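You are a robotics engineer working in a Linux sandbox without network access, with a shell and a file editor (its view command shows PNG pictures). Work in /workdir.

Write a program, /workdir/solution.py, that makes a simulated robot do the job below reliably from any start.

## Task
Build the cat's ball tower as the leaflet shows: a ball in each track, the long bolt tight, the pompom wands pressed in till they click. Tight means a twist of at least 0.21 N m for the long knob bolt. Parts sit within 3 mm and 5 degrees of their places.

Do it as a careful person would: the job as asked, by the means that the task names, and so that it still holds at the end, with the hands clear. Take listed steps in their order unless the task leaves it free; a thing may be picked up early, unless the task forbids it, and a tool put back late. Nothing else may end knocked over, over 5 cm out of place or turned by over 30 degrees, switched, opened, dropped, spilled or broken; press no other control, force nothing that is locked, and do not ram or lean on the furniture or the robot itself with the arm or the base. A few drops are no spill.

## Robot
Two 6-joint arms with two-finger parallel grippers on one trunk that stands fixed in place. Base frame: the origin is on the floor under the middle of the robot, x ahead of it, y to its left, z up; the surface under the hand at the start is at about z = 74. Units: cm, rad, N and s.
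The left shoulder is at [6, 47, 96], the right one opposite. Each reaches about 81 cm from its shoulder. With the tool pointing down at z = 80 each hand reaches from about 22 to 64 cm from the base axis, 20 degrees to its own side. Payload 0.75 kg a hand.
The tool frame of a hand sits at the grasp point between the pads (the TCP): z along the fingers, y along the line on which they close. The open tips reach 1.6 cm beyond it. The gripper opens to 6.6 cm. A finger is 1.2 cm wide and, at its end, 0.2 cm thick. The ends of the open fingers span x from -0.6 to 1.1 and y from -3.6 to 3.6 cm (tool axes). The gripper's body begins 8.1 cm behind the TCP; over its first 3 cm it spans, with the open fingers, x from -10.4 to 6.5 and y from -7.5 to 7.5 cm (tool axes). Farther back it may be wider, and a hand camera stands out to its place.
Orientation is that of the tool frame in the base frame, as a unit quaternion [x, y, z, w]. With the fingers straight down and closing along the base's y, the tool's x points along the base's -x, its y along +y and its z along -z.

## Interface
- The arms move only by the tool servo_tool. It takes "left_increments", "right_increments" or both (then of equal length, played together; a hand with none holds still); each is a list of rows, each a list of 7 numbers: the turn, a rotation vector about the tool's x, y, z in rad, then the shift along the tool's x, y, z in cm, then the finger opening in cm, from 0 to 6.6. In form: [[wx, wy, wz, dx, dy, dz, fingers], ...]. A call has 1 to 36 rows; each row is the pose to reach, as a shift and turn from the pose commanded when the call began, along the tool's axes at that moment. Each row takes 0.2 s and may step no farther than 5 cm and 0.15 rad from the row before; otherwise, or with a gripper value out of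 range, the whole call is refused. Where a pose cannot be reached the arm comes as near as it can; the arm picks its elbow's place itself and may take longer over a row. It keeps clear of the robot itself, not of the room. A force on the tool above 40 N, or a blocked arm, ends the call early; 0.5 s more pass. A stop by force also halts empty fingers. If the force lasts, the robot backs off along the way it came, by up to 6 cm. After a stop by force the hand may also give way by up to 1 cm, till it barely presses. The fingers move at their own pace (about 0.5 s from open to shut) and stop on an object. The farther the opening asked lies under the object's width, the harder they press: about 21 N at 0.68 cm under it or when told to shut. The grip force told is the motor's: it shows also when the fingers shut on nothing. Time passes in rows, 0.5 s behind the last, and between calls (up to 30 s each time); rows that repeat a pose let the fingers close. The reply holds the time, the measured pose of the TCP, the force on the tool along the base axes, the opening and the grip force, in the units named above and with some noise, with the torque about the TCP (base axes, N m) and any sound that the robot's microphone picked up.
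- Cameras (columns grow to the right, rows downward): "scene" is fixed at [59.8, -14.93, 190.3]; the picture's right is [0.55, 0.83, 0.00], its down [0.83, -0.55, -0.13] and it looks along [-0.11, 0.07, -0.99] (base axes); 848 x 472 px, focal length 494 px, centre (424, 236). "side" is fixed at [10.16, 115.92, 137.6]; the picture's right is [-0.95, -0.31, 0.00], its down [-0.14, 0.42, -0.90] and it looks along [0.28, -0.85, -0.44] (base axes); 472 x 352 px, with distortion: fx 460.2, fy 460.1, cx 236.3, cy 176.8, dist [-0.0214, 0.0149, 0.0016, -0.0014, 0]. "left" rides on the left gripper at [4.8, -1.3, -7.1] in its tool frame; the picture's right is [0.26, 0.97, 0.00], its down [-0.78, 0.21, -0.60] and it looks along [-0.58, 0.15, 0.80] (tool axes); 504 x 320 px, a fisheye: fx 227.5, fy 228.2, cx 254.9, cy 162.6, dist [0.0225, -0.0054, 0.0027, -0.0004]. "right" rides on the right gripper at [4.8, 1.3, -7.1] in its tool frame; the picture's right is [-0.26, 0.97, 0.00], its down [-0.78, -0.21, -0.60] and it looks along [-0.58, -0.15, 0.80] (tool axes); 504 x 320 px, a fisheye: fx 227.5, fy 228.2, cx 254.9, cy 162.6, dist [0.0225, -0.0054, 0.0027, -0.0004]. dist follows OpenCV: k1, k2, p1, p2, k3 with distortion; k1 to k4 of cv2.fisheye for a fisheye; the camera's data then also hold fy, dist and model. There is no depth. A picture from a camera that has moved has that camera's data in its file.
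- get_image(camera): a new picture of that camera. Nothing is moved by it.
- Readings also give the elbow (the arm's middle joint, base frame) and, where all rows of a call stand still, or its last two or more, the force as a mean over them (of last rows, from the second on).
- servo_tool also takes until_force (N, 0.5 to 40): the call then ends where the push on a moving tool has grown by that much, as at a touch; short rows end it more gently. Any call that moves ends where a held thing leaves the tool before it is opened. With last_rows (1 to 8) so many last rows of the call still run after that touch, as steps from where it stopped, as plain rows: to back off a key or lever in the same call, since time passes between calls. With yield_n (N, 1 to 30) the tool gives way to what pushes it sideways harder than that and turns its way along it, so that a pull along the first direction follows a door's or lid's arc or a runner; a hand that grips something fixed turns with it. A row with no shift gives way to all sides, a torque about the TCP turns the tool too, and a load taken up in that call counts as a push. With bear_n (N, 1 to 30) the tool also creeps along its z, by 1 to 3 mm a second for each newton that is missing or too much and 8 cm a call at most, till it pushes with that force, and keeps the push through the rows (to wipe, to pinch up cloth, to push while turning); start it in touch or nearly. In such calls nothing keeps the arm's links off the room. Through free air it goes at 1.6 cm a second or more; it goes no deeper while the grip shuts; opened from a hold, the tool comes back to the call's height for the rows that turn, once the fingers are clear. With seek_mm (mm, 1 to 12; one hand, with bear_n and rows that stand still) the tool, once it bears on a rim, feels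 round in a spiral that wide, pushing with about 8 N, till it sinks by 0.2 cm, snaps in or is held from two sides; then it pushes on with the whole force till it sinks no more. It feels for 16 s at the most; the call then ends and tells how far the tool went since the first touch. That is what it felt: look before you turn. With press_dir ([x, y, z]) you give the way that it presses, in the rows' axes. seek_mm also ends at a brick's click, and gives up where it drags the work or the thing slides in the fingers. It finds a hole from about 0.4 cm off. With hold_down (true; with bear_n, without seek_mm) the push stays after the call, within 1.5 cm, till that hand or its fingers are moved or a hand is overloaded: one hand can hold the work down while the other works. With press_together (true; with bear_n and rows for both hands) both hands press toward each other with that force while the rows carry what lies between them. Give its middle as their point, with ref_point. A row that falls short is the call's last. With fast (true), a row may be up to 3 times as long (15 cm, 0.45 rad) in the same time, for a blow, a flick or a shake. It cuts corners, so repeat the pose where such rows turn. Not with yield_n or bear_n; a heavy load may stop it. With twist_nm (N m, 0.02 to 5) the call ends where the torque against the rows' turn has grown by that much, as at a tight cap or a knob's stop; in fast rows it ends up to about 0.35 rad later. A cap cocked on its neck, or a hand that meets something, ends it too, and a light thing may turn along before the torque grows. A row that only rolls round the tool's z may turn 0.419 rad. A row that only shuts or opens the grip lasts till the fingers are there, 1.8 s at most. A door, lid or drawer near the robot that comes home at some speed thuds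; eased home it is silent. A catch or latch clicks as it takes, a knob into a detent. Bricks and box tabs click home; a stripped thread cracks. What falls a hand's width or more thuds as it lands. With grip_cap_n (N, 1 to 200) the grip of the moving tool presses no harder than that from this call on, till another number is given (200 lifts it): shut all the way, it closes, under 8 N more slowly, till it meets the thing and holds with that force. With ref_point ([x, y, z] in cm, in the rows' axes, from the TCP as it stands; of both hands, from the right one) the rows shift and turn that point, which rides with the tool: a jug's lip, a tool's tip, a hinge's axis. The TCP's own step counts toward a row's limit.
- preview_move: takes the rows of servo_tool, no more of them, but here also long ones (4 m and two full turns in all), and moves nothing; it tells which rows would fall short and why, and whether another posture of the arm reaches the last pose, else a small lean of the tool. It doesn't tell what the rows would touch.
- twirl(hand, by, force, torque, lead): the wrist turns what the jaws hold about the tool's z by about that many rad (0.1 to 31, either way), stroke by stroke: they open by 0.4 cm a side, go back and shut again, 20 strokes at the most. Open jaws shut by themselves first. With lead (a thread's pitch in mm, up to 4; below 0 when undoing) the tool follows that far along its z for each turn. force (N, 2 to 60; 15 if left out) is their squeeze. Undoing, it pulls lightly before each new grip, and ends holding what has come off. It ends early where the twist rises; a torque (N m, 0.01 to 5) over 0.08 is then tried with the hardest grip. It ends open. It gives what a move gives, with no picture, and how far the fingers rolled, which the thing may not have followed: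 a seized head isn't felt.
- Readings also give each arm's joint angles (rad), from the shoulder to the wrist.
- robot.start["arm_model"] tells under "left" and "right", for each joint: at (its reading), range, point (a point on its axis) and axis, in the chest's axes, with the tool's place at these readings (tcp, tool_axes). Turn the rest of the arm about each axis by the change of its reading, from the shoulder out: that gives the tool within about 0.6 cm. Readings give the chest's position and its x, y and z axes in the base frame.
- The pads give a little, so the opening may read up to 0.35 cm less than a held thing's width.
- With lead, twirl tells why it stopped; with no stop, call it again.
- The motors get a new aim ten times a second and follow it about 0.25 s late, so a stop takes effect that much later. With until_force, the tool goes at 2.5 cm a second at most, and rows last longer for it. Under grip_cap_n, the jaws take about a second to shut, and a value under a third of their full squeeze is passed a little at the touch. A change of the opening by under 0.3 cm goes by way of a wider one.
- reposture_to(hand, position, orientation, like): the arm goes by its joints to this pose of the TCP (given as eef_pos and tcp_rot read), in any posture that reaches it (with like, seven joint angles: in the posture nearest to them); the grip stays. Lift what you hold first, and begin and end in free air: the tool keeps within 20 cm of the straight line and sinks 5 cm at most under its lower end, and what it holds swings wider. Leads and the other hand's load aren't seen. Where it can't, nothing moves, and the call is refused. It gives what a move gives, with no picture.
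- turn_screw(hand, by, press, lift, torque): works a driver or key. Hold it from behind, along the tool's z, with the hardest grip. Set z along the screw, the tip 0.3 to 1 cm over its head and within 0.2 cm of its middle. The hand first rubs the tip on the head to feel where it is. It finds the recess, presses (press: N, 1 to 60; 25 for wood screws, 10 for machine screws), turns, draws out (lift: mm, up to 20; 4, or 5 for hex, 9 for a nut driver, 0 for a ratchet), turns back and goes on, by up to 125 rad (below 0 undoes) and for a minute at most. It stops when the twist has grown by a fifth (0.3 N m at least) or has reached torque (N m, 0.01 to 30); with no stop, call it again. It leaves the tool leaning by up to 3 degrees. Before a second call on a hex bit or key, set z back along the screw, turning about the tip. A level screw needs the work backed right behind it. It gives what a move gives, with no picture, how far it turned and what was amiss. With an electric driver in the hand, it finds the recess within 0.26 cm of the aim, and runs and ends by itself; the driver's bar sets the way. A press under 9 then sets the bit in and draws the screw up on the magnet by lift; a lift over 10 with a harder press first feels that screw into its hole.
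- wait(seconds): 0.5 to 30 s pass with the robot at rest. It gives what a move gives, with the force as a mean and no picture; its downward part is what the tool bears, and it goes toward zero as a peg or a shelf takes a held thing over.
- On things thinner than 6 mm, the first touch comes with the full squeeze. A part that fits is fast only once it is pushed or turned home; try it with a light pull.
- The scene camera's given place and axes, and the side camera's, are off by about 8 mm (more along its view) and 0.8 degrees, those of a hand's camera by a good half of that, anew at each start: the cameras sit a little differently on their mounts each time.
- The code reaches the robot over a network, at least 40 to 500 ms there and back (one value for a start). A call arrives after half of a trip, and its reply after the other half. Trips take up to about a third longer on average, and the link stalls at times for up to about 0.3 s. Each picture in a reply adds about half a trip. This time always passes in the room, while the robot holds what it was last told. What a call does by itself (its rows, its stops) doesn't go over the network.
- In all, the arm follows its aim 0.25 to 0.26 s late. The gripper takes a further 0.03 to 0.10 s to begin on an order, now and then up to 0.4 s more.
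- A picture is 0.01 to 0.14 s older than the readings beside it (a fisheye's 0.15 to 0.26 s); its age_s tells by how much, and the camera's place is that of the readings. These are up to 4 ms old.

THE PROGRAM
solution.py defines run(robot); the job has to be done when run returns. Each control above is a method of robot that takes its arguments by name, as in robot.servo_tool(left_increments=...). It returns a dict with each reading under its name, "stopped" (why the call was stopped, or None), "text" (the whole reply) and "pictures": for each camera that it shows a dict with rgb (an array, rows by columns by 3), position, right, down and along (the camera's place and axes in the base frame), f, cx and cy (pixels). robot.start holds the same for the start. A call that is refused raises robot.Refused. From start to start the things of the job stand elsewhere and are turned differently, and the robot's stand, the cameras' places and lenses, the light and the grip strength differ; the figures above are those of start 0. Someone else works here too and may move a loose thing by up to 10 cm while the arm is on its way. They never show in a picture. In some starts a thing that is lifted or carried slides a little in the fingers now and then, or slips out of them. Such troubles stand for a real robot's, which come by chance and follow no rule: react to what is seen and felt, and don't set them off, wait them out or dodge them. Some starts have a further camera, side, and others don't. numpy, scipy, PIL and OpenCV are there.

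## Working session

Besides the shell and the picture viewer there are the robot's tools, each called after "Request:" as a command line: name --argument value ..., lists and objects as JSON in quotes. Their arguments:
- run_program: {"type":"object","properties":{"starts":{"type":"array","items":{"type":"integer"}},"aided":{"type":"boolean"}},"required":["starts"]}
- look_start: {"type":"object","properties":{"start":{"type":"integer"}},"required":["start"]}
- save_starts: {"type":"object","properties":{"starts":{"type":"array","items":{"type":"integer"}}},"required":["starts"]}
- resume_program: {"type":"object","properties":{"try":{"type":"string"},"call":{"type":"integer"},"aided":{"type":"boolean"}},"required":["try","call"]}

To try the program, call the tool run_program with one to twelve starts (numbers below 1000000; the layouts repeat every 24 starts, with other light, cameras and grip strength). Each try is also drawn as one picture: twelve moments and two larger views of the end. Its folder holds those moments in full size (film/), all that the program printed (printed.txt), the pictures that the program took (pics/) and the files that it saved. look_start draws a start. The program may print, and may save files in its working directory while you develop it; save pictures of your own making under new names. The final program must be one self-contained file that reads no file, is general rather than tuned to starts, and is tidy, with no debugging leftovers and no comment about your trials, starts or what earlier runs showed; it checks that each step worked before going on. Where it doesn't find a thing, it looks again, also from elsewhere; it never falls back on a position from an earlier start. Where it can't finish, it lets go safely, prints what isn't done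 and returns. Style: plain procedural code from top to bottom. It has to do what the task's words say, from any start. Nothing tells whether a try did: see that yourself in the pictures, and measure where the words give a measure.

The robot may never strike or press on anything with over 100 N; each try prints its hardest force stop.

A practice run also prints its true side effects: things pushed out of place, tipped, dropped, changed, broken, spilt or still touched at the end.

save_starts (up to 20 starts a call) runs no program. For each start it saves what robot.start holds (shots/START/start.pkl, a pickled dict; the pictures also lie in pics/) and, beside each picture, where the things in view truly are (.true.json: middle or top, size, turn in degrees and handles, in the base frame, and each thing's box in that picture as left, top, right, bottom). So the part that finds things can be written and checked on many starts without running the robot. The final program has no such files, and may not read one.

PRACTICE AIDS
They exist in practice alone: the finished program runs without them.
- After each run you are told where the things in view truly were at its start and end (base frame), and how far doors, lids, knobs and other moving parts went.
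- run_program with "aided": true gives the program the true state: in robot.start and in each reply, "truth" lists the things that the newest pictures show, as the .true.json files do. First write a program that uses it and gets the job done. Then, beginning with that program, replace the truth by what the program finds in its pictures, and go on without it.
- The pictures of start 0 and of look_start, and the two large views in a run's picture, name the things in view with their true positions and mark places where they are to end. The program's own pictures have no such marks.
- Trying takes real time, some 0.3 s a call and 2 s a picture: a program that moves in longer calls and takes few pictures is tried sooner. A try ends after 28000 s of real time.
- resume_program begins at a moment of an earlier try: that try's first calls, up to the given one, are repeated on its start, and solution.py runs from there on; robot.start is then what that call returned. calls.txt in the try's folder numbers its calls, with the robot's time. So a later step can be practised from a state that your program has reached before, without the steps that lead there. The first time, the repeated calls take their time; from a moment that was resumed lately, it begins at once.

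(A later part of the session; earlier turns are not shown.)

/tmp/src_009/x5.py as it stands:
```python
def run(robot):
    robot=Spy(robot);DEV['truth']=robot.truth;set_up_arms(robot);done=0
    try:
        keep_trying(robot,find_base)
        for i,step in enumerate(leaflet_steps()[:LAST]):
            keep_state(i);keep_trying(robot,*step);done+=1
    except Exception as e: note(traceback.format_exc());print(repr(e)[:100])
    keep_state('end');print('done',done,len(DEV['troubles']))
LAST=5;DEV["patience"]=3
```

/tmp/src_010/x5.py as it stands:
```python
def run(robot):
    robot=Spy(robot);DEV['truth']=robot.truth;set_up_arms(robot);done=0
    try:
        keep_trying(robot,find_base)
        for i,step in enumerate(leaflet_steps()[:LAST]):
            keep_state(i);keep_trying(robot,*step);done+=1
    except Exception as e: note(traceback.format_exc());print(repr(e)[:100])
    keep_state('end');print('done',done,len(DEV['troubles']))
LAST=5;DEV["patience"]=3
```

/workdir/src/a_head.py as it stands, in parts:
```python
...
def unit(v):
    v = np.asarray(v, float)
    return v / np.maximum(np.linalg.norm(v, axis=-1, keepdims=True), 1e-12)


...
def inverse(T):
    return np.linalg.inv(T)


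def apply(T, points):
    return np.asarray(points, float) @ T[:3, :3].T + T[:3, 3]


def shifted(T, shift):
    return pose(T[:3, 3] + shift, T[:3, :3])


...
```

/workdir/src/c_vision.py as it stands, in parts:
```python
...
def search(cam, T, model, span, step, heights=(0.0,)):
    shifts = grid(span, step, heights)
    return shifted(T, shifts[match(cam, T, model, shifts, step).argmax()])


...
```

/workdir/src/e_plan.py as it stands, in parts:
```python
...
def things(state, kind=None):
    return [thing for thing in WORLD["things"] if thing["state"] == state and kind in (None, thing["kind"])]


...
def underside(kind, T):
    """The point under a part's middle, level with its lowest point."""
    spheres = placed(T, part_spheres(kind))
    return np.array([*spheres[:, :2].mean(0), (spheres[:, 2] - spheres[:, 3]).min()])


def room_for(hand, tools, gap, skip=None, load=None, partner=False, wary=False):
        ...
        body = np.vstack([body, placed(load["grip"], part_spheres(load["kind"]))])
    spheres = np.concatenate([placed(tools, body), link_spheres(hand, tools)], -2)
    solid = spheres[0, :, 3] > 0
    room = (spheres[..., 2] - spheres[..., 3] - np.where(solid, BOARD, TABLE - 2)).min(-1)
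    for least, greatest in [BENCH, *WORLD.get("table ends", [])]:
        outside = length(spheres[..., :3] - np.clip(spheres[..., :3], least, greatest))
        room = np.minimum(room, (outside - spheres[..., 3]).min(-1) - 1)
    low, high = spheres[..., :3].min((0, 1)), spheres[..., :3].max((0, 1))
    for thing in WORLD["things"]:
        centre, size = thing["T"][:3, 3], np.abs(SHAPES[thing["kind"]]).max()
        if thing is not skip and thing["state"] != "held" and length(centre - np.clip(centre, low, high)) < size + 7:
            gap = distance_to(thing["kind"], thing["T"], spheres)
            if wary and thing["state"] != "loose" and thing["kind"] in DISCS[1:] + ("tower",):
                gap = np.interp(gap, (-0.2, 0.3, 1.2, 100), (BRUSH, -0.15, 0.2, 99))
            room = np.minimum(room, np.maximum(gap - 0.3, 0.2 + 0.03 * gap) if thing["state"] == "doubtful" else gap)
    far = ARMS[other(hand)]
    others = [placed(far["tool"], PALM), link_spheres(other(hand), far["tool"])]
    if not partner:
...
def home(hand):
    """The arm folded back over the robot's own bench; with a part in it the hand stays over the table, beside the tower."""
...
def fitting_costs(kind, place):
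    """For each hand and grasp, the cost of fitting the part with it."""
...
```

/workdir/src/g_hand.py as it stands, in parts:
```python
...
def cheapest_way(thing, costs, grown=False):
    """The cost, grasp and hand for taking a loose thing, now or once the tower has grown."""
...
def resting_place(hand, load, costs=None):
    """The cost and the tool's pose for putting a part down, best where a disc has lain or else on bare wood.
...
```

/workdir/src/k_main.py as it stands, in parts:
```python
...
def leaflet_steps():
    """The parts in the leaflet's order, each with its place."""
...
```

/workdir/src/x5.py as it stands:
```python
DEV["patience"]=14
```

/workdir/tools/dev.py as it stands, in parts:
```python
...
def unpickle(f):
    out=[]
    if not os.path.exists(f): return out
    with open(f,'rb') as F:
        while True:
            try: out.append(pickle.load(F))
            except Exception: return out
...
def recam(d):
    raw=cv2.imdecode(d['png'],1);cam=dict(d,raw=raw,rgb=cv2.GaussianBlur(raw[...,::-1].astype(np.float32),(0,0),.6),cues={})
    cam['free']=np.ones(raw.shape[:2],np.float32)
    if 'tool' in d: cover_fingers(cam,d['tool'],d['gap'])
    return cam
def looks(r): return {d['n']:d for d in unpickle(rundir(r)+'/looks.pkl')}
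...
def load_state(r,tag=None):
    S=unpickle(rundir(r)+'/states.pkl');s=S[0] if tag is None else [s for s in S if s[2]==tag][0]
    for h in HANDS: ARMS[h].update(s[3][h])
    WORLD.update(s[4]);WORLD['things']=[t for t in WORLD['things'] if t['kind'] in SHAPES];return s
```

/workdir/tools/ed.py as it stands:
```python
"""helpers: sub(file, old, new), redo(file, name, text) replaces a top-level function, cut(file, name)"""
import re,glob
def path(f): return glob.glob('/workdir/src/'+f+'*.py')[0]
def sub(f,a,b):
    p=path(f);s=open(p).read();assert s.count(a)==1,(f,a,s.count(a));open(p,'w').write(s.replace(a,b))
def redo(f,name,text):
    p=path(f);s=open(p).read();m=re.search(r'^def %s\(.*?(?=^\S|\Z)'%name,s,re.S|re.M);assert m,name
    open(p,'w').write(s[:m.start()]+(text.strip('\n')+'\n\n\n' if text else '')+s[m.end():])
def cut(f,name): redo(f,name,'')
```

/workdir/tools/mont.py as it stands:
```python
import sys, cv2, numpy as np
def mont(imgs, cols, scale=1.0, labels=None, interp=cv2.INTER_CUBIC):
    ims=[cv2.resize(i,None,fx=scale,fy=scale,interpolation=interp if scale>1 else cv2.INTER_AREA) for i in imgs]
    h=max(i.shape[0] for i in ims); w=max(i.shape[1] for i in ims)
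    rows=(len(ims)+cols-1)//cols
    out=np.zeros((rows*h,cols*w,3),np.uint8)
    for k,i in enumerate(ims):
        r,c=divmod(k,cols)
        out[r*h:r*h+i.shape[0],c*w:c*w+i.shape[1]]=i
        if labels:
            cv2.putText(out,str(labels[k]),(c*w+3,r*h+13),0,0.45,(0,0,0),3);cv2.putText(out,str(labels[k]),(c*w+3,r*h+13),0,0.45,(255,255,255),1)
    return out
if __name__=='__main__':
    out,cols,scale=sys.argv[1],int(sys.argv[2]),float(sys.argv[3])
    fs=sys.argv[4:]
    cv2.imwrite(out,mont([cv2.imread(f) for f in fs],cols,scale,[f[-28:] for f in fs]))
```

```bash
cd /workdir && cat > tools/t.py <<'E'
from dev import *
import re
for d in sorted(glob.glob('runs/01[2-7]_start*')):
    if not os.path.isdir(d): continue
    txt=open(d+'/log.txt').read()
    for m in re.finditer(r'\[(\d+) \d+s\] set down bolt',txt):
        c=int(m.group(1));M=[x for x in unpickle(d+'/moves.pkl') if c<x[0]<c+6]
        hand='left' if 'left_increments' in M[0][2] else 'right'
        rel=[x for x in M if x[4][hand+'_finger_gap']>1][0][4]
        p=np.array(rel[hand+'_eef_pos']);R=Rotation.from_quat(rel[hand+'_tcp_rot']).as_matrix()
        n=int(re.search(r'\] look (\d+) '+hand,txt[m.end():]).group(1))
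        F=[f for f in unpickle(d+'/fits.pkl') if f[0]==n and f[1]=='bolt']
        if not F: continue
        T=F[-1][2];loc=apply(inverse(T),p)
        side=unit(np.cross(T[:3,2],UP))
        print(d,hand,p,'along',round(loc[2],1),'side off',round((p-T[:3,3])@side,2),'angle',round(np.arcsin(R[:,1]@T[:3,2])/DEG,1))
E
OMP_NUM_THREADS=1 python3 tools/t.py
```

```text
runs/012_start24 right [ 44.46 -30.76  77.18] along -2.4 side off -0.84 angle -0.1
runs/012_start25 left [52.44 32.61 77.17] along -2.2 side off -0.3 angle -0.5
runs/012_start26 right [ 49.39 -54.99  76.61] along -2.7 side off 0.1 angle -1.6
runs/012_start31 right [ 38.85 -20.3   76.57] along -4.5 side off -1.39 angle -0.0
runs/012_start34 right [ 49.91 -65.71  77.3 ] along -3.1 side off -0.61 angle -0.2
runs/012_start37 right [ 48.23 -61.07  76.59] along -9.7 side off -0.92 angle 0.9
runs/012_start43 right [ 41.4  -32.53  76.54] along -2.6 side off 0.67 angle 0.7
runs/013_start44 right [ 32.28 -28.13  76.02] along -13.5 side off 0.11 angle 2.9
runs/013_start44 right [ 33.08 -27.58  77.61] along -12.8 side off -0.24 angle -0.1
runs/015_start49 left [53.18 26.08 77.17] along -2.4 side off -0.41 angle -0.1
runs/015_start53 right [ 55.54 -58.79  76.63] along -2.3 side off 1.57 angle 1.8
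runs/015_start56 right [ 59.53 -57.01  76.7 ] along -2.9 side off -0.42 angle -0.2
runs/015_start57 right [ 57.98 -52.75  76.64] along -11.5 side off -0.46 angle 7.6
runs/016_start72 right [ 59.37 -43.62  77.06] along -5.8 side off -0.3 angle -1.7
runs/016_start78 right [ 56.48 -54.37  76.58] along -6.5 side off -0.54 angle -0.7
runs/016_start82 right [ 50.92 -60.72  76.73] along -9.4 side off -0.47 angle -0.4
runs/016_start83 right [ 54.92 -66.03  76.39] along -2.5 side off 0.79 angle -1.1
runs/016_start89 right [ 53.24 -56.37  76.71] along -7.5 side off 0.31 angle -0.5
runs/016_start91 right [ 58.5  -39.    76.89] along -2.3 side off 0.07 angle -0.8
runs/016_start95 right [ 49.29 -50.95  76.61] along -11.7 side off -0.17 angle -0.4
runs/017_start108 right [ 57.79 -47.27  76.73] along -10.3 side off -0.42 angle -4.0
runs/017_start109 right [ 53.44 -61.47  76.65] along -8.1 side off -0.54 angle -0.6
runs/017_start110 right [ 57.82 -46.42  77.18] along -7.4 side off 0.3 angle 0.7
runs/017_start111 right [ 50.14 -58.39  76.61] along -6.5 side off -0.81 angle -4.2
runs/017_start117 right [ 56.2  -52.68  76.65] along -12.0 side off 0.29 angle -1.9
runs/017_start97 left [56.78 37.67 76.97] along -3.1 side off 0.1 angle 0.4
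runs/017_start98 right [ 47.14 -53.58  77.03] along -13.2 side off -0.12 angle 1.5
runs/017_start99 right [ 55.48 -64.41  76.54] along -5.1 side off 0.04 angle -2.4
```

```bash
cd /workdir && cat > /tmp/e.py <<'E'
import sys; sys.path.insert(0,'tools')
from ed import *
sub('f','''    for thing in WORLD["things"]:
        thing["T"] = shifted(thing["T"], shift)''','''    for thing in WORLD["things"] + [WORLD["view"]]:
        thing["T"] = shifted(thing["T"], shift)''')
E
python3 /tmp/e.py; grep -n 'WORLD\["view"\]\|shift_map' src/[a-w]*.py | cut -c1-140; sh tools/build.sh src/x5.py; cat > tools/t.py <<'E'
from dev import *
import resource
ims=[]
for r,st in (('017_97',0),('017_117',0),('017_112',0)):
    s=load_state(r,st);L=looks(r);d=[d for d in L.values() if d['hand']=='scene'][2];cam=recam(d);area=WORLD['area'];WORLD['view']=cam
    WORLD['things']=[t for t in WORLD['things'] if t['state']!='doubtful']
    for h in HANDS: ARMS[h]['tool']=home(h)
    steps=dict(leaflet_steps()[::-1]);items=[]
    for kind in ('post','ball','wide','narrow','roof','wand'):
        costs=fitting_costs(kind,steps[kind]);t=things('loose',kind)[0]
        c,g,h=cheapest_way(t,costs);t['state']='held';t0=time.time();WORLD['free places']=[(kind,underside(kind,t['T']))]
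        for cs in (None,costs):
            cost,tool=resting_place(h,dict(t,grip=inverse(g)),cs);T=tool@inverse(g)
            print(r,kind,h,'%.1f'%cost,T[:3,3]-t['T'][:3,3],T[:3,2],t['T'][:3,2],'%.0fs'%(time.time()-t0))
        t['state']='loose'
print(resource.getrusage(0).ru_maxrss/1e3)
E
OMP_NUM_THREADS=1 python3 tools/t.py > /tmp/t.out 2>&1 &
OMP_NUM_THREADS=1 timeout 500 python3 tools/fake.py 1 2>&1 | tail -20; wait; cat /tmp/t.out
```

```text
src/f_map.py:44:def shift_map(shift):
src/f_map.py:49:    for thing in WORLD["things"] + [WORLD["view"]]:
src/f_map.py:161:    WORLD["view"] = cam
src/f_map.py:218:    for thing in loose_in(WORLD["view"], kind, WORLD["area"])[:1]:
src/f_map.py:244:                WORLD["tube pixel"] = project(WORLD["view"], point)
src/f_map.py:273:    shift_map(T[:3, 3] - WORLD["tower"][:3, 3])
src/g_hand.py:68:    shift_map(T[:3, 3] - thing["T"][:3, 3] if length((T - guess)[:2, 3]) < 1.2 else shifts[votes.argmax()])
src/g_hand.py:250:    points = top_view(WORLD["view"], WORLD["view"]["free"], area + [6, -4, 5, -5], BOARD, 2.0)[1].reshape(-1, 3)
src/g_hand.py:252:    places = np.array([place for place, _ in known] + list(points[np.argsort(-bare_room(WORLD["view"], area, points))[:120
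src/g_hand.py:255:    room = (bare_room(WORLD["view"], area, spheres) - spheres[..., 3]).min(-1)
src/h_fit.py:152:    red = sample(cue(WORLD["view"], "red"), project(WORLD["view"], apply(WORLD["tower"], centres[:, None] + patch)))
The tower is built.
19 0
1 sim 1144s pics 199 calls 530 cpu 166s
017_97 post left 11.9 [ 0. -0. -0.] [0.01 0.02 1.  ] [ 0. -0.  1.] 1s
017_97 post left -34.3 [ 0. -0. -0.] [-0.01 -0.02  1.  ] [ 0. -0.  1.] 13s
017_97 ball left 10.5 [0. 0. 0.] [-0.08  0.03  1.  ] [-0. -0.  1.] 1s
017_97 ball left 10.5 [0. 0. 0.] [-0.08  0.03  1.  ] [-0. -0.  1.] 2s
017_97 wide left 1.8 [ 0.05 -0.03  0.42] [ 0.05 -0.03  1.  ] [-0.01 -0.    1.  ] 1s
017_97 wide left 1.8 [ 0.05 -0.03  0.42] [ 0.05 -0.03  1.  ] [-0.01 -0.    1.  ] 2s
017_97 narrow right 2.1 [0.06 0.01 0.32] [0.05 0.   1.  ] [-0.01 -0.01  1.  ] 1s
017_97 narrow right 2.1 [0.06 0.01 0.32] [0.05 0.   1.  ] [-0.01 -0.01  1.  ] 2s
017_97 roof right 1.9 [ 0.04 -0.02  0.18] [ 0.03 -0.01  1.  ] [-0.  0.  1.] 1s
017_97 roof right 1.9 [ 0.04 -0.02  0.18] [ 0.03 -0.01  1.  ] [-0.  0.  1.] 2s
017_97 wand right 11.3 [ 1.83 -1.53 -0.76] [-0.77  0.64 -0.02] [-0.    0.01  1.  ] 1s
017_97 wand right -31.5 [-0.01  2.41 -1.33] [-0.   -1.    0.09] [-0.    0.01  1.  ] 3s
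017_117 post left 11.9 [-0.  0. -0.] [-0.03 -0.02  1.  ] [ 0. -0.  1.] 1s
017_117 post left -34.5 [ -8.4  -51.18   0.57] [-0.01  0.03  1.  ] [ 0. -0.  1.] 10s
017_117 ball left 15.6 [-27.91 -12.27   0.48] [0.02 0.96 0.28] [ 0. -0.  1.] 1s
017_117 ball left 15.6 [-27.91 -12.27   0.48] [0.02 0.96 0.28] [ 0. -0.  1.] 2s
017_117 wide left 1.8 [-0.05  0.01  0.46] [-0.05  0.01  1.  ] [0. 0. 1.] 1s
017_117 wide left 1.8 [-0.05  0.01  0.46] [-0.05  0.01  1.  ] [0. 0. 1.] 2s
017_117 narrow right 1.9 [-0.06 -0.    0.33] [-0.05 -0.01  1.  ] [ 0.   -0.01  1.  ] 1s
017_117 narrow right 1.9 [-0.06 -0.    0.33] [-0.05 -0.01  1.  ] [ 0.   -0.01  1.  ] 2s
017_117 roof right 1.1 [0.   0.01 0.05] [0.01 0.02 1.  ] [0.01 0.01 1.  ] 1s
017_117 roof right 1.1 [0.   0.01 0.05] [0.01 0.02 1.  ] [0.01 0.01 1.  ] 2s
017_117 wand right 18.2 [ 1.78  1.5  -1.23] [-0.74 -0.62  0.26] [-0.  0.  1.] 1s
017_117 wand right -29.1 [-0.06  0.12 -0.  ] [ 0.03 -0.05  1.  ] [-0.  0.  1.] 3s
017_112 post left 11.9 [ 0. -0. -0.] [ 0.05 -0.03  1.  ] [ 0.   -0.01  1.  ] 1s
017_112 post left -32.3 [ 0. -0. -0.] [ 0.05 -0.02  1.  ] [ 0.   -0.01  1.  ] 9s
017_112 ball left 11.1 [0. 0. 0.] [ 0.15 -0.05  0.99] [-0. -0.  1.] 1s
017_112 ball left 11.1 [0. 0. 0.] [ 0.15 -0.05  0.99] [-0. -0.  1.] 2s
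017_112 wide left 3.9 [ 0.01 -0.05  0.41] [-0.   -0.05  1.  ] [-0.01 -0.    1.  ] 1s
017_112 wide left 3.9 [ 0.01 -0.05  0.41] [-0.   -0.05  1.  ] [-0.01 -0.    1.  ] 2s
017_112 narrow right 1.8 [-0.05  0.02  0.37] [-0.05  0.02  1.  ] [-0. -0.  1.] 1s
017_112 narrow right 1.8 [-0.05  0.02  0.37] [-0.05  0.02  1.  ] [-0. -0.  1.] 2s
017_112 roof right 1.4 [-0.01  0.02  0.08] [-0.01  0.01  1.  ] [-0. -0.  1.] 1s
017_112 roof right 1.4 [-0.01  0.02  0.08] [-0.01  0.01  1.  ] [-0. -0.  1.] 2s
017_112 wand right 13.7 [-1.54  1.84 -1.32] [ 0.64 -0.76  0.12] [-0.  0.  1.] 1s
017_112 wand right -32.9 [-1.54  1.84 -1.32] [ 0.64 -0.76  0.12] [-0.  0.  1.] 4s
269.576
```

Request:
run_program --starts '[121,133,137,139,141,136,129,134,124,127,140,120]'

```text
start 121: the program ran to its end; ended at 1803 s after 892 calls; force stops 0; side effects: none; picture: runs/019_start121/film.png
truly, at the start (base frame, cm): ball tower base middle [52.5, -1.0, 75.4], turned -90.0 degrees; wide ball track middle [55.8, 31.8, 75.9], turned 0.0 degrees; narrow ball track middle [56.4, -36.5, 75.9], turned -94.0 degrees; tower roof middle [40.8, -22.9, 76.7], turned -94.0 degrees; tower post middle [32.1, 23.6, 76.4], turned -24.0 degrees; tower post middle [52.6, 47.4, 76.4], turned 177.0 degrees; tower post middle [34.6, 16.6, 77.3], turned -135.0 degrees; tower post middle [36.5, 22.8, 77.3], turned 147.0 degrees; tower post middle [33.0, -10.4, 76.4], turned 60.0 degrees; tower post middle [41.5, 19.2, 77.3], turned 13.0 degrees; tower post middle [55.3, 18.9, 77.3], turned -23.0 degrees; tower post middle [30.6, 35.3, 76.4], turned 23.0 degrees; tower post middle [32.4, 8.2, 76.4], turned 89.0 degrees; cat ball middle [63.5, 17.3, 76.9], turned 90.0 degrees; cat ball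 middle [44.2, 14.6, 76.7], turned -179.0 degrees; cat ball middle [35.0, 3.4, 75.8], turned 158.0 degrees
truly, at the end (base frame, cm): ball tower base middle [52.4, -1.2, 75.4], turned -91.0 degrees; wide ball track middle [52.5, -1.2, 80.8], turned -92.0 degrees; narrow ball track middle [52.5, -1.2, 85.8], turned -92.0 degrees; tower roof middle [52.4, -1.2, 91.5], turned 28.0 degrees; tower post middle [51.3, 0.9, 88.3], turned 33.0 degrees; tower post middle [54.9, -1.2, 83.3], turned 44.0 degrees; tower post middle [51.3, 1.0, 83.3], turned -89.0 degrees; tower post middle [54.8, -1.2, 88.3], turned -106.0 degrees; tower post middle [51.3, 0.9, 78.3], turned 126.0 degrees; tower post middle [51.2, -3.2, 83.3], turned 86.0 degrees; tower post middle [51.2, -3.3, 78.3], turned -8.0 degrees; tower post middle [51.2, -3.2, 88.3], turned 118.0 degrees; tower post middle [54.8, -1.2, 78.3], turned 25.0 degrees; cat ball middle [47.7, 6.9, 77.1], turned 58.0 degrees; cat ball middle [48.8, 5.4, 82.1], turned 157.0 degrees; cat ball middle [51.1, -6.9, 87.1], turned 88.0 degrees
The tower is built.
19 2

start 133: the program ran to its end; ended at 1459 s after 926 calls; force stops 0; side effects: none; picture: runs/019_start133/film.png
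truly, at the start (base frame, cm): ball tower base middle [46.7, -26.2, 75.4], turned -93.0 degrees; wide ball track middle [51.5, 7.8, 75.9], turned -90.0 degrees; narrow ball track middle [53.0, -61.3, 75.9], turned -90.0 degrees; tower roof middle [36.5, -48.8, 76.7], turned -90.0 degrees; tower post middle [27.2, 1.2, 76.4], turned -119.0 degrees; tower post middle [27.8, -20.9, 76.4], turned 27.0 degrees; tower post middle [38.6, -3.0, 77.3], turned -164.0 degrees; tower post middle [37.6, 25.5, 76.4], turned -143.0 degrees; tower post middle [38.6, 14.9, 75.7], turned 153.0 degrees; tower post middle [30.2, 19.9, 76.4], turned 120.0 degrees; tower post middle [27.5, -16.4, 76.4], turned 93.0 degrees; tower post middle [29.0, 24.5, 76.4], turned 51.0 degrees; tower post middle [31.8, -21.6, 76.4], turned -17.0 degrees; cat ball middle [60.5, -9.8, 76.7], turned 93.0 degrees; cat ball middle [45.5, -6.1, 76.7], turned 10.0 degrees; cat ball middle [37.0, -9.1, 76.7], turned 158.0 degrees
truly, at the end (base frame, cm): ball tower base middle [46.6, -26.3, 75.4], turned -93.0 degrees; wide ball track middle [46.6, -26.3, 80.8], turned 146.0 degrees; narrow ball track middle [46.6, -26.3, 85.8], turned -95.0 degrees; tower roof middle [46.6, -26.3, 91.6], turned -96.0 degrees; tower post middle [45.2, -28.3, 78.3], turned -172.0 degrees; tower post middle [48.9, -26.5, 78.3], turned -64.0 degrees; tower post middle [45.5, -24.2, 78.3], turned 127.0 degrees; tower post middle [45.2, -28.3, 88.3], turned -44.0 degrees; tower post middle [45.2, -28.3, 83.3], turned 17.0 degrees; tower post middle [48.9, -26.5, 88.3], turned -77.0 degrees; tower post middle [49.0, -26.5, 83.3], turned 31.0 degrees; tower post middle [45.6, -24.1, 88.3], turned -57.0 degrees; tower post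 middle [45.6, -24.2, 83.3], turned 29.0 degrees; cat ball middle [37.2, -25.8, 77.1], turned 72.0 degrees; cat ball middle [42.3, -32.3, 82.1], turned 70.0 degrees; cat ball middle [42.9, -31.3, 87.1], turned 147.0 degrees
The tower is built.
19 2

start 137: the program ran to its end; ended at 1495 s after 938 calls; force stops 0; side effects: none; picture: runs/019_start137/film.png
truly, at the start (base frame, cm): ball tower base middle [47.5, -21.0, 75.4], turned -90.0 degrees; wide ball track middle [51.5, 12.8, 75.9], turned -90.0 degrees; narrow ball track middle [53.0, -56.3, 75.9], turned -90.0 degrees; tower roof middle [36.5, -43.8, 76.7], turned -90.0 degrees; tower post middle [32.6, 30.1, 76.4], turned -171.0 degrees; tower post middle [39.4, 20.3, 77.3], turned -88.0 degrees; tower post middle [34.8, 19.5, 77.3], turned 127.0 degrees; tower post middle [53.3, -0.3, 77.3], turned -146.0 degrees; tower post middle [37.3, 9.0, 77.3], turned 144.0 degrees; tower post middle [35.1, 1.9, 77.3], turned -23.0 degrees; tower post middle [27.5, 23.1, 76.4], turned 177.0 degrees; tower post middle [60.6, -4.4, 77.3], turned 175.0 degrees; tower post middle [42.4, -1.4, 77.3], turned -118.0 degrees; cat ball middle [30.7, -12.5, 75.8], turned 88.0 degrees; cat ball middle [30.1, -22.4, 75.8], turned 162.0 degrees; cat ball middle [30.9, -28.8, 75.8], turned 118.0 degrees
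truly, at the end (base frame, cm): ball tower base middle [47.5, -21.1, 75.4], turned -90.0 degrees; wide ball track middle [47.4, -21.0, 80.8], turned -90.0 degrees; narrow ball track middle [47.4, -21.1, 85.8], turned -90.0 degrees; tower roof middle [47.5, -21.1, 91.6], turned -90.0 degrees; tower post middle [46.3, -19.0, 88.3], turned -62.0 degrees; tower post middle [46.2, -19.0, 83.3], turned 83.0 degrees; tower post middle [46.2, -23.2, 83.3], turned -90.0 degrees; tower post middle [46.2, -18.9, 78.3], turned 157.0 degrees; tower post middle [46.3, -23.2, 88.3], turned 159.0 degrees; tower post middle [49.8, -21.1, 83.3], turned -125.0 degrees; tower post middle [49.9, -21.1, 88.3], turned -170.0 degrees; tower post middle [49.9, -21.0, 78.3], turned -136.0 degrees; tower post middle [46.3, -23.1, 78.3], turned -106.0 degrees; cat ball middle [51.2, -16.7, 87.1], turned -21.0 degrees; cat ball middle [52.4, -13.3, 77.1], turned 162.0 degrees; cat ball middle [51.9, -15.5, 82.1], turned 85.0 degrees
The tower is built.
19 2

start 139: the program ran to its end; ended at 1574 s after 852 calls; force stops 0; side effects: none; picture: runs/019_start139/film.png
truly, at the start (base frame, cm): ball tower base middle [47.5, -6.0, 75.4], turned -90.0 degrees; wide ball track middle [51.5, 27.8, 75.9], turned -90.0 degrees; narrow ball track middle [53.0, -41.3, 75.9], turned -90.0 degrees; tower roof middle [36.5, -28.8, 76.7], turned -90.0 degrees; tower post middle [34.8, 31.0, 77.3], turned -36.0 degrees; tower post middle [28.9, 42.8, 76.4], turned 93.0 degrees; tower post middle [28.1, 3.6, 76.4], turned -60.0 degrees; tower post middle [28.1, -3.9, 76.4], turned 14.0 degrees; tower post middle [31.4, -10.4, 76.4], turned 16.0 degrees; tower post middle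 [29.0, 12.5, 77.3], turned 94.0 degrees; tower post middle [27.7, 18.2, 76.4], turned -65.0 degrees; tower post middle [32.8, 3.2, 76.4], turned 63.0 degrees; tower post middle [31.8, -5.8, 76.4], turned 2.0 degrees; cat ball middle [64.1, 12.5, 75.8], turned -66.0 degrees; cat ball middle [46.8, 13.0, 76.7], turned -137.0 degrees; cat ball middle [36.6, 9.7, 76.7], turned 7.0 degrees
truly, at the end (base frame, cm): ball tower base middle [47.5, -6.0, 75.4], turned -90.0 degrees; wide ball track middle [47.4, -6.1, 80.8], turned -91.0 degrees; narrow ball track middle [47.4, -6.1, 85.8], turned -91.0 degrees; tower roof middle [47.5, -6.1, 91.6], turned 29.0 degrees; tower post middle [46.3, -4.0, 88.3], turned -137.0 degrees; tower post middle [46.2, -8.1, 88.3], turned 177.0 degrees; tower post middle [46.3, -4.0, 83.3], turned 11.0 degrees; tower post middle [49.8, -6.1, 78.3], turned -85.0 degrees; tower post middle [46.2, -3.9, 78.3], turned 58.0 degrees; tower post middle [46.2, -8.1, 83.3], turned 64.0 degrees; tower post middle [49.8, -6.1, 88.3], turned 16.0 degrees; tower post middle [49.8, -6.1, 83.3], turned 41.0 degrees; tower post middle [46.2, -8.1, 78.3], turned -49.0 degrees; cat ball middle [42.8, 1.9, 77.1], turned -100.0 degrees; cat ball middle [44.1, -0.5, 87.0], turned -170.0 degrees; cat ball middle [43.4, 0.6, 82.1], turned -1.0 degrees
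The tower is built.
19 0

start 141: the program ran to its end; ended at 1566 s after 972 calls; force stops 0; side effects: none; picture: runs/019_start141/film.png
truly, at the start (base frame, cm): ball tower base middle [52.5, -16.0, 75.4], turned -90.0 degrees; wide ball track middle [54.2, 16.1, 75.9], turned 0.0 degrees; narrow ball track middle [58.0, -51.3, 75.9], turned -90.0 degrees; tower roof middle [41.5, -38.8, 76.7], turned -90.0 degrees; tower post middle [43.0, 38.1, 76.4], turned -9.0 degrees; tower post middle [42.0, 34.0, 76.4], turned 34.0 degrees; tower post middle [44.5, 32.3, 74.8], turned 31.0 degrees; tower post middle [40.7, 5.7, 77.3], turned -9.0 degrees; tower post middle [37.6, 33.9, 76.4], turned -60.0 degrees; tower post middle [31.1, 4.4, 74.8], turned 155.0 degrees; tower post middle [69.3, 8.6, 76.4], turned -112.0 degrees; tower post middle [32.1, 32.9, 76.4], turned 126.0 degrees; tower post middle [34.7, -7.9, 76.4], turned -157.0 degrees; cat ball middle [62.4, -0.8, 76.7], turned -8.0 degrees; cat ball middle [56.0, 2.3, 76.9], turned 90.0 degrees; cat ball middle [31.8, 22.0, 75.8], turned -91.0 degrees
truly, at the end (base frame, cm): ball tower base middle [52.4, -16.1, 75.4], turned -90.0 degrees; wide ball track middle [52.4, -16.1, 80.8], turned 28.0 degrees; narrow ball track middle [52.4, -16.0, 85.8], turned -93.0 degrees; tower roof middle [52.4, -16.0, 91.5], turned 27.0 degrees; tower post middle [51.3, -13.8, 88.3], turned 148.0 degrees; tower post middle [54.8, -16.1, 88.3], turned 77.0 degrees; tower post middle [51.2, -18.1, 83.3], turned -144.0 degrees; tower post middle [54.8, -16.1, 78.3], turned -35.0 degrees; tower post middle [54.8, -16.1, 83.3], turned -137.0 degrees; tower post middle [51.2, -18.1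, 78.3], turned -124.0 degrees; tower post middle [51.1, -18.0, 88.3], turned 76.0 degrees; tower post middle [51.3, -13.9, 83.3], turned -6.0 degrees; tower post middle [51.2, -14.0, 78.3], turned 127.0 degrees; cat ball middle [47.7, -24.1, 77.1], turned 0.0 degrees; cat ball middle [49.9, -9.2, 82.1], turned 55.0 degrees; cat ball middle [49.3, -10.4, 87.1], turned -120.0 degrees
The tower is built.
19 1

start 136: the program ran to its end; ended at 2050 s after 1103 calls; force stops 0; side effects: none; picture: runs/019_start136/film.png
truly, at the start (base frame, cm): ball tower base middle [57.5, -16.0, 75.4], turned -90.0 degrees; wide ball track middle [61.5, 17.8, 75.9], turned -90.0 degrees; narrow ball track middle [63.0, -51.3, 75.9], turned -90.0 degrees; tower roof middle [46.5, -38.8, 76.7], turned -90.0 degrees; tower post middle [35.7, 18.3, 76.4], turned 146.0 degrees; tower post middle [37.4, 9.2, 76.4], turned 6.0 degrees; tower post middle [40.4, 1.6, 77.3], turned -71.0 degrees; tower post middle [38.6, -22.3, 76.4], turned 44.0 degrees; tower post middle [46.2, 32.8, 76.4], turned -109.0 degrees; tower post middle [40.2, -3.4, 76.4], turned 118.0 degrees; tower post middle [40.0, -9.8, 76.4], turned -50.0 degrees; tower post middle [42.9, -22.6, 76.4], turned 65.0 degrees; tower post middle [42.4, 32.1, 76.4], turned -62.0 degrees; cat ball middle [57.6, 2.2, 76.7], turned 4.0 degrees; cat ball middle [54.0, 26.9, 76.7], turned 82.0 degrees; cat ball middle [46.6, 2.6, 76.7], turned 176.0 degrees
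truly, at the end (base frame, cm): ball tower base middle [57.4, -16.1, 75.4], turned -90.0 degrees; wide ball track middle [57.4, -16.0, 80.8], turned -89.0 degrees; narrow ball track middle [57.5, -16.0, 85.8], turned -90.0 degrees; tower roof middle [57.4, -16.0, 91.6], turned 30.0 degrees; tower post middle [56.3, -13.9, 88.3], turned -38.0 degrees; tower post middle [56.2, -18.1, 88.3], turned 20.0 degrees; tower post middle [56.2, -13.9, 83.3], turned -46.0 degrees; cat ball middle [52.8, -24.1, 77.1], turned 32.0 degrees; cat ball middle [53.7, -22.4, 82.1], turned 51.0 degrees; cat ball middle [54.4, -21.1, 87.1], turned 169.0 degrees; long knob bolt middle [57.4, -16.0, 85.2], turned 155.0 degrees; pompom wand middle [60.0, -11.7, 95.9], turned -9.0 degrees; pompom wand middle [59.9, -20.4, 95.9], turned -80.0 degrees; pompom wand middle [-7.0, 18.9, 5.6], turned -95.0 degrees
Not done, as no wand is to be seen. Still to be fitted: 1 x wand.
18 15

start 129: the program ran to its end; ended at 1986 s after 968 calls; force stops 0; side effects: none; picture: runs/019_start129/film.png
truly, at the start (base frame, cm): ball tower base middle [52.5, -21.0, 75.4], turned -90.0 degrees; wide ball track middle [56.5, 12.8, 75.9], turned -90.0 degrees; narrow ball track middle [58.0, -56.3, 75.9], turned -90.0 degrees; tower roof middle [41.5, -43.8, 76.7], turned -90.0 degrees; tower post middle [57.5, -1.7, 77.3], turned -157.0 degrees; tower post middle [40.2, 5.7, 77.3], turned -32.0 degrees; tower post middle [33.8, -1.4, 77.3], turned 179.0 degrees; tower post middle [59.2, -8.8, 74.8], turned 31.0 degrees; tower post middle [31.0, 11.4, 76.4], turned 43.0 degrees; tower post middle [32.5, 18.7, 76.4], turned -121.0 degrees; tower post middle [38.2, 9.8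, 77.3], turned 106.0 degrees; tower post middle [38.7, 27.6, 76.4], turned -84.0 degrees; tower post middle [39.7, 0.0, 77.3], turned -58.0 degrees; cat ball middle [33.4, -10.4, 75.8], turned 33.0 degrees; cat ball middle [52.3, -1.0, 76.7], turned 134.0 degrees; cat ball middle [45.8, -4.6, 76.7], turned -13.0 degrees
truly, at the end (base frame, cm): ball tower base middle [52.3, -21.0, 75.4], turned -90.0 degrees; wide ball track middle [52.3, -21.0, 80.8], turned -90.0 degrees; narrow ball track middle [52.4, -21.0, 85.8], turned -90.0 degrees; tower roof middle [52.3, -21.1, 91.6], turned -90.0 degrees; tower post middle [51.1, -18.9, 78.3], turned 166.0 degrees; tower post middle [51.2, -23.1, 83.3], turned -48.0 degrees; tower post middle [54.8, -21.0, 83.3], turned 131.0 degrees; tower post middle [54.7, -21.0, 78.3], turned -113.0 degrees; tower post middle [51.2, -18.9, 83.3], turned -14.0 degrees; tower post middle [51.1, -19.0, 88.3], turned -162.0 degrees; tower post middle [54.7, -21.0, 88.3], turned 79.0 degrees; tower post middle [51.1, -23.1, 88.3], turned -122.0 degrees; tower post middle [51.1, -23.1, 78.3], turned -26.0 degrees; cat ball middle [49.6, -26.8, 87.1], turned 18.0 degrees; cat ball middle [47.6, -29.1, 77.1], turned 146.0 degrees; cat ball middle [48.8, -27.8, 82.1], turned 33.0 degrees
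The tower is built.
19 2

start 134: the program ran to its end; ended at 1539 s after 955 calls; force stops 0; side effects: none; picture: runs/019_start134/film.png
truly, at the start (base frame, cm): ball tower base middle [52.5, -11.0, 75.4], turned -90.0 degrees; wide ball track middle [58.4, 22.8, 75.9], turned -90.0 degrees; narrow ball track middle [58.0, -46.3, 75.9], turned -90.0 degrees; tower roof middle [41.5, -33.8, 76.7], turned -90.0 degrees; tower post middle [45.5, 18.1, 75.7], turned 6.0 degrees; tower post middle [36.6, -6.1, 76.4], turned -132.0 degrees; tower post middle [32.7, 23.9, 76.4], turned 56.0 degrees; tower post middle [35.8, -10.5, 76.4], turned 124.0 degrees; tower post middle [42.9, 5.3, 77.3], turned -170.0 degrees; tower post middle [37.1, 22.5, 77.3], turned 19.0 degrees; tower post middle [36.0, 40.8, 76.4], turned -67.0 degrees; tower post middle [35.6, 14.5, 77.3], turned 39.0 degrees; tower post middle [30.5, 11.3, 76.4], turned -73.0 degrees; cat ball middle [35.2, 1.5, 75.8], turned 16.0 degrees; cat ball middle [44.1, 10.3, 76.7], turned 52.0 degrees; cat ball middle [60.8, 5.3, 76.7], turned -84.0 degrees
truly, at the end (base frame, cm): ball tower base middle [52.5, -11.0, 75.4], turned -90.0 degrees; wide ball track middle [52.5, -11.0, 80.8], turned -90.0 degrees; narrow ball track middle [52.5, -10.9, 85.8], turned -90.0 degrees; tower roof middle [52.5, -11.0, 91.6], turned 30.0 degrees; tower post middle [51.3, -13.1, 88.3], turned 35.0 degrees; tower post middle [51.3, -8.9, 78.3], turned 178.0 degrees; tower post middle [54.9, -10.9, 88.3], turned 92.0 degrees; tower post middle [51.3, -13.1, 78.3], turned 170.0 degrees; tower post middle [54.9, -11.0, 78.3], turned 131.0 degrees; tower post middle [51.3, -8.9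, 88.3], turned 17.0 degrees; tower post middle [51.3, -13.1, 83.3], turned -41.0 degrees; tower post middle [51.3, -8.9, 83.3], turned 1.0 degrees; tower post middle [55.0, -10.9, 83.3], turned -100.0 degrees; cat ball middle [49.5, -15.8, 87.1], turned 16.0 degrees; cat ball middle [47.7, -3.0, 77.1], turned 41.0 degrees; cat ball middle [48.7, -4.3, 82.1], turned -93.0 degrees
The tower is built.
19 2

start 124: the program ran to its end; ended at 1755 s after 935 calls; force stops 0; side effects: none; picture: runs/019_start124/film.png
truly, at the start (base frame, cm): ball tower base middle [46.3, -26.7, 75.4], turned -88.0 degrees; wide ball track middle [51.5, 7.8, 75.9], turned -90.0 degrees; narrow ball track middle [53.0, -61.3, 75.9], turned -90.0 degrees; tower roof middle [36.5, -48.8, 76.7], turned -90.0 degrees; tower post middle [29.0, 25.8, 76.4], turned -11.0 degrees; tower post middle [26.1, -13.9, 76.4], turned 144.0 degrees; tower post middle [26.6, -5.7, 76.4], turned 50.0 degrees; tower post middle [25.6, -0.4, 76.4], turned -86.0 degrees; tower post middle [61.3, -15.3, 76.4], turned 91.0 degrees; tower post middle [33.4, 14.2, 77.3], turned -38.0 degrees; tower post middle [30.0, -20.6, 76.4], turned -32.0 degrees; tower post middle [37.7, 24.4, 76.4], turned -162.0 degrees; tower post middle [26.0, -24.2, 76.4], turned 137.0 degrees; cat ball middle [40.9, -11.1, 76.7], turned -93.0 degrees; cat ball middle [40.1, 3.5, 76.7], turned 143.0 degrees; cat ball middle [42.8, -5.0, 76.7], turned 9.0 degrees
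truly, at the end (base frame, cm): ball tower base middle [46.3, -26.7, 75.4], turned -88.0 degrees; wide ball track middle [46.3, -26.7, 80.8], turned -90.0 degrees; narrow ball track middle [46.3, -26.7, 85.8], turned 31.0 degrees; tower roof middle [46.3, -26.6, 91.6], turned -90.0 degrees; tower post middle [45.1, -28.8, 88.3], turned -104.0 degrees; tower post middle [45.0, -24.7, 78.3], turned 8.0 degrees; tower post middle [48.7, -26.7, 83.3], turned -29.0 degrees; tower post middle [45.0, -24.7, 83.3], turned 144.0 degrees; tower post middle [48.7, -26.7, 78.3], turned 140.0 degrees; tower post middle [48.7, -26.7, 88.3], turned -39.0 degrees; tower post middle [45.1, -28.8, 78.3], turned -62.0 degrees; tower post middle [45.1, -24.6, 88.3], turned -82.0 degrees; tower post middle [45.1, -28.8, 83.3], turned 87.0 degrees; cat ball middle [42.6, -33.5, 82.1], turned -92.0 degrees; cat ball middle [43.2, -32.2, 87.1], turned 78.0 degrees; cat ball middle [51.7, -19.5, 77.1], turned 8.0 degrees
The tower is built.
19 2

start 127: the program ran to its end; ended at 1654 s after 1082 calls; force stops 0; side effects: none; picture: runs/019_start127/film.png
truly, at the start (base frame, cm): ball tower base middle [52.5, -1.0, 75.4], turned -90.0 degrees; wide ball track middle [56.5, 32.8, 75.9], turned -90.0 degrees; narrow ball track middle [58.0, -36.3, 75.9], turned -90.0 degrees; tower roof middle [38.5, -23.7, 76.7], turned -107.0 degrees; tower post middle [52.8, 46.8, 76.4], turned 118.0 degrees; tower post middle [66.9, 20.5, 77.3], turned -142.0 degrees; tower post middle [30.8, 35.3, 76.4], turned 27.0 degrees; tower post middle [35.0, 9.3, 76.4], turned -129.0 degrees; tower post middle [41.8, 22.6, 77.3], turned -177.0 degrees; tower post middle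 [46.9, 13.0, 76.4], turned 14.0 degrees; tower post middle [43.1, 14.2, 77.3], turned -111.0 degrees; tower post middle [36.4, 23.2, 77.3], turned 22.0 degrees; tower post middle [40.5, 47.5, 76.4], turned 112.0 degrees; cat ball middle [48.5, 17.3, 76.9], turned -10.0 degrees; cat ball middle [37.3, 14.0, 76.7], turned 95.0 degrees; cat ball middle [35.0, -2.6, 75.8], turned 45.0 degrees
truly, at the end (base frame, cm): ball tower base middle [52.4, -1.2, 75.4], turned -90.0 degrees; wide ball track middle [52.4, -1.2, 80.8], turned -91.0 degrees; narrow ball track middle [52.4, -1.2, 85.8], turned -91.0 degrees; tower roof middle [52.5, -1.2, 91.6], turned 148.0 degrees; tower post middle [51.2, -3.3, 88.3], turned 32.0 degrees; tower post middle [54.8, -1.2, 78.3], turned -175.0 degrees; tower post middle [54.9, -1.3, 88.3], turned 101.0 degrees; tower post middle [51.3, 0.9, 78.3], turned -140.0 degrees; tower post middle [51.3, 0.9, 83.3], turned -142.0 degrees; tower post middle [54.9, -1.2, 83.3], turned 63.0 degrees; tower post middle [51.2, -3.2, 78.3], turned 179.0 degrees; tower post middle [51.2, -3.2, 83.3], turned 97.0 degrees; tower post middle [51.3, 0.9, 88.3], turned -23.0 degrees; cat ball middle [47.8, 6.8, 77.1], turned 30.0 degrees; cat ball middle [49.2, 4.1, 87.1], turned 118.0 degrees; cat ball middle [48.9, -8.2, 82.1], turned 79.0 degrees
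The tower is built.
19 6

start 140: the program ran to its end; ended at 1516 s after 867 calls; force stops 0; side effects: none; picture: runs/019_start140/film.png
truly, at the start (base frame, cm): ball tower base middle [52.5, -1.0, 75.4], turned -90.0 degrees; wide ball track middle [56.5, 32.8, 75.9], turned -90.0 degrees; narrow ball track middle [58.0, -36.3, 75.9], turned -90.0 degrees; tower roof middle [37.2, -24.3, 76.7], turned 109.0 degrees; tower post middle [33.0, 48.4, 76.4], turned 153.0 degrees; tower post middle [37.4, -1.0, 76.4], turned 22.0 degrees; tower post middle [42.1, 9.6, 74.8], turned 4.0 degrees; tower post middle [36.7, 9.2, 76.4], turned 39.0 degrees; tower post middle [31.5, 37.4, 75.0], turned -74.0 degrees; tower post middle [36.9, 14.6, 77.3], turned 76.0 degrees; tower post middle [35.5, 3.6, 76.4], turned 174.0 degrees; tower post middle [32.1, 26.6, 76.4], turned -93.0 degrees; tower post middle [32.4, 10.7, 76.4], turned 77.0 degrees; cat ball middle [67.1, 18.0, 76.7], turned -110.0 degrees; cat ball middle [56.0, 17.3, 76.9], turned 90.0 degrees; cat ball middle [36.5, -8.3, 75.8], turned 163.0 degrees
truly, at the end (base frame, cm): ball tower base middle [52.4, -1.0, 75.4], turned -90.0 degrees; wide ball track middle [52.4, -1.0, 80.8], turned 149.0 degrees; narrow ball track middle [52.5, -0.9, 85.8], turned -91.0 degrees; tower roof middle [52.5, -0.9, 91.5], turned 28.0 degrees; tower post middle [54.9, -1.0, 88.3], turned 23.0 degrees; tower post middle [54.9, -1.0, 83.3], turned 51.0 degrees; tower post middle [51.2, -2.9, 88.3], turned -133.0 degrees; tower post middle [54.8, -1.0, 78.3], turned -3.0 degrees; tower post middle [51.3, 1.2, 88.3], turned 139.0 degrees; tower post middle [51.3, 1.2, 83.3], turned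 20.0 degrees; tower post middle [51.2, -3.1, 78.3], turned 101.0 degrees; tower post middle [51.2, -3.0, 83.3], turned -52.0 degrees; tower post middle [51.2, 1.1, 78.3], turned 26.0 degrees; cat ball middle [47.7, 7.0, 77.1], turned -128.0 degrees; cat ball middle [53.5, 4.9, 87.0], turned -117.0 degrees; cat ball middle [48.3, -6.8, 82.1], turned -179.0 degrees
The tower is built.
19 1

start 120: the program ran to its end; ended at 1936 s after 1092 calls; force stops 0; side effects: none; picture: runs/019_start120/film.png
truly, at the start (base frame, cm): ball tower base middle [52.5, -6.0, 75.4], turned -90.0 degrees; wide ball track middle [56.5, 27.8, 75.9], turned -90.0 degrees; narrow ball track middle [58.8, -41.2, 75.9], turned -89.0 degrees; tower roof middle [38.9, -29.1, 76.7], turned -2.0 degrees; tower post middle [42.4, 43.0, 76.4], turned 97.0 degrees; tower post middle [32.3, 15.6, 76.4], turned -65.0 degrees; tower post middle [31.3, 20.0, 76.4], turned -11.0 degrees; tower post middle [38.5, 31.9, 77.3], turned 91.0 degrees; tower post middle [36.1, -10.0, 76.4], turned -161.0 degrees; tower post middle [37.4, 43.6, 76.4], turned -148.0 degrees; tower post middle [30.8, 32.0, 76.4], turned 21.0 degrees; tower post middle [39.0, 15.4, 77.3], turned -95.0 degrees; tower post middle [56.2, 15.5, 77.3], turned 101.0 degrees; cat ball middle [44.1, 9.7, 76.7], turned -35.0 degrees; cat ball middle [33.5, -3.8, 75.8], turned 175.0 degrees; cat ball middle [51.5, 11.4, 76.7], turned -94.0 degrees
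truly, at the end (base frame, cm): ball tower base middle [52.5, -6.0, 75.4], turned -91.0 degrees; wide ball track middle [52.5, -6.0, 80.8], turned -91.0 degrees; narrow ball track middle [52.5, -6.0, 85.8], turned -91.0 degrees; tower roof middle [52.5, -6.1, 91.5], turned -91.0 degrees; tower post middle [54.9, -6.1, 88.3], turned -38.0 degrees; tower post middle [51.3, -8.1, 78.3], turned -54.0 degrees; tower post middle [51.4, -3.9, 83.3], turned 54.0 degrees; tower post middle [51.3, -8.1, 83.3], turned -43.0 degrees; tower post middle [54.9, -6.0, 78.3], turned 170.0 degrees; tower post middle [51.3, -3.9, 88.2], turned 57.0 degrees; tower post middle [51.3, -8.1, 88.2], turned -77.0 degrees; tower post middle [51.4, -3.9, 78.3], turned -38.0 degrees; tower post middle [54.9, -6.0, 83.3], turned 166.0 degrees; cat ball middle [47.8, -0.5, 82.1], turned -48.0 degrees; cat ball middle [48.4, -11.0, 87.0], turned -134.0 degrees; cat ball middle [48.0, 2.1, 77.1], turned -147.0 degrees
The tower is built.
19 2
```

```bash
cd /workdir; cp solution.py runs/sol_019.py; for d in runs/019_start*; do echo "== $d"; grep -E "TROUBLE|STATE" $d/log.txt | awk '/STATE/{s=$NF} /TROUBLE/{print "  st" s, $0}' | cut -c1-130 | uniq -f3 | head -8; done; cat tools/tw.py | head -30
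```

```text
== runs/019_start120
  st15 [539 934s] TROUBLE the bolt does not come to sit well in a hand 
  sttighten [814 1439s] TROUBLE the bolt does not get tight 
== runs/019_start121
  st16 [755 1543s] TROUBLE the tower is not where it was 
== runs/019_start124
  st18 [856 1605s] TROUBLE a part slipped out of the fingers 
  st18 [878 1651s] TROUBLE the wand does not come to sit well in a hand 
== runs/019_start127
  st4 [134 232s] TROUBLE the wide is not where it was seen 
  st4 [329 421s] TROUBLE the wide does not go into its place 
  st4 [352 473s] TROUBLE a part slipped out of the fingers 
  st12 [621 893s] TROUBLE the post is not where it was seen 
  st15 [747 1106s] TROUBLE the bolt does not come to sit well in a hand 
  st16 [980 1503s] TROUBLE the wand is not where it was seen 
== runs/019_start129
  st15 [610 1239s] TROUBLE the bolt does not come to sit well in a hand 
  st15 [641 1305s] TROUBLE the bolt is not to be seen over the tower 
== runs/019_start133
  st15 [594 925s] TROUBLE the right hand cannot get at the bolt 
  st15 [622 983s] TROUBLE the bolt does not come to sit well in a hand 
== runs/019_start134
  st15 [632 1007s] TROUBLE the fingers missed the bolt 
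  st15 [659 1065s] TROUBLE the bolt does not come to sit well in a hand 
== runs/019_start136
  st9 [368 644s] TROUBLE the narrow has gone from under the hand 
  st15 [603 1065s] TROUBLE the bolt has gone from under the hand 
  st15 [633 1133s] TROUBLE the bolt does not come to sit well in a hand 
  st18 [890 1603s] TROUBLE the fingers do not get to the wand 
  st18 [929 1684s] TROUBLE the arm was stopped on its way 
  st18 [967 1768s] TROUBLE the fingers missed the wand 
  st18 [971 1776s] TROUBLE the arm was stopped on its way 
  st18 [974 1781s] TROUBLE a part slipped out of the fingers 
== runs/019_start137
  st14 [562 881s] TROUBLE the roof has gone from under the hand 
  st15 [624 991s] TROUBLE the bolt does not come to sit well in a hand 
== runs/019_start139
== runs/019_start140
  st4 [145 264s] TROUBLE the wide has gone from under the hand 
== runs/019_start141
  st4 [190 319s] TROUBLE the wide is not where it was seen 
"""python3 tools/tw.py 015_57 name [from to]: changes of true places"""
from dev import *
last=None
a,b=map(int,sys.argv[3:5]) if len(sys.argv)>3 else (0,99999)
known=[]
for c,name,k,cmd,r in unpickle(rundir(sys.argv[1])+'/moves.pkl'):
    for t in r.get('truth') or []:
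        if sys.argv[2] in t['name'] and ('board' in sys.argv[2] or 'board' not in t['name']):
            p=np.array(t['centre'])
            if all(length(p-q)>.8 for q in known):
                known.append(p)
                if a<=c<=b and (p[2]<82 or len(sys.argv)>5): print(c,t['centre'],t.get('tilt'),t.get('yaw'))
```

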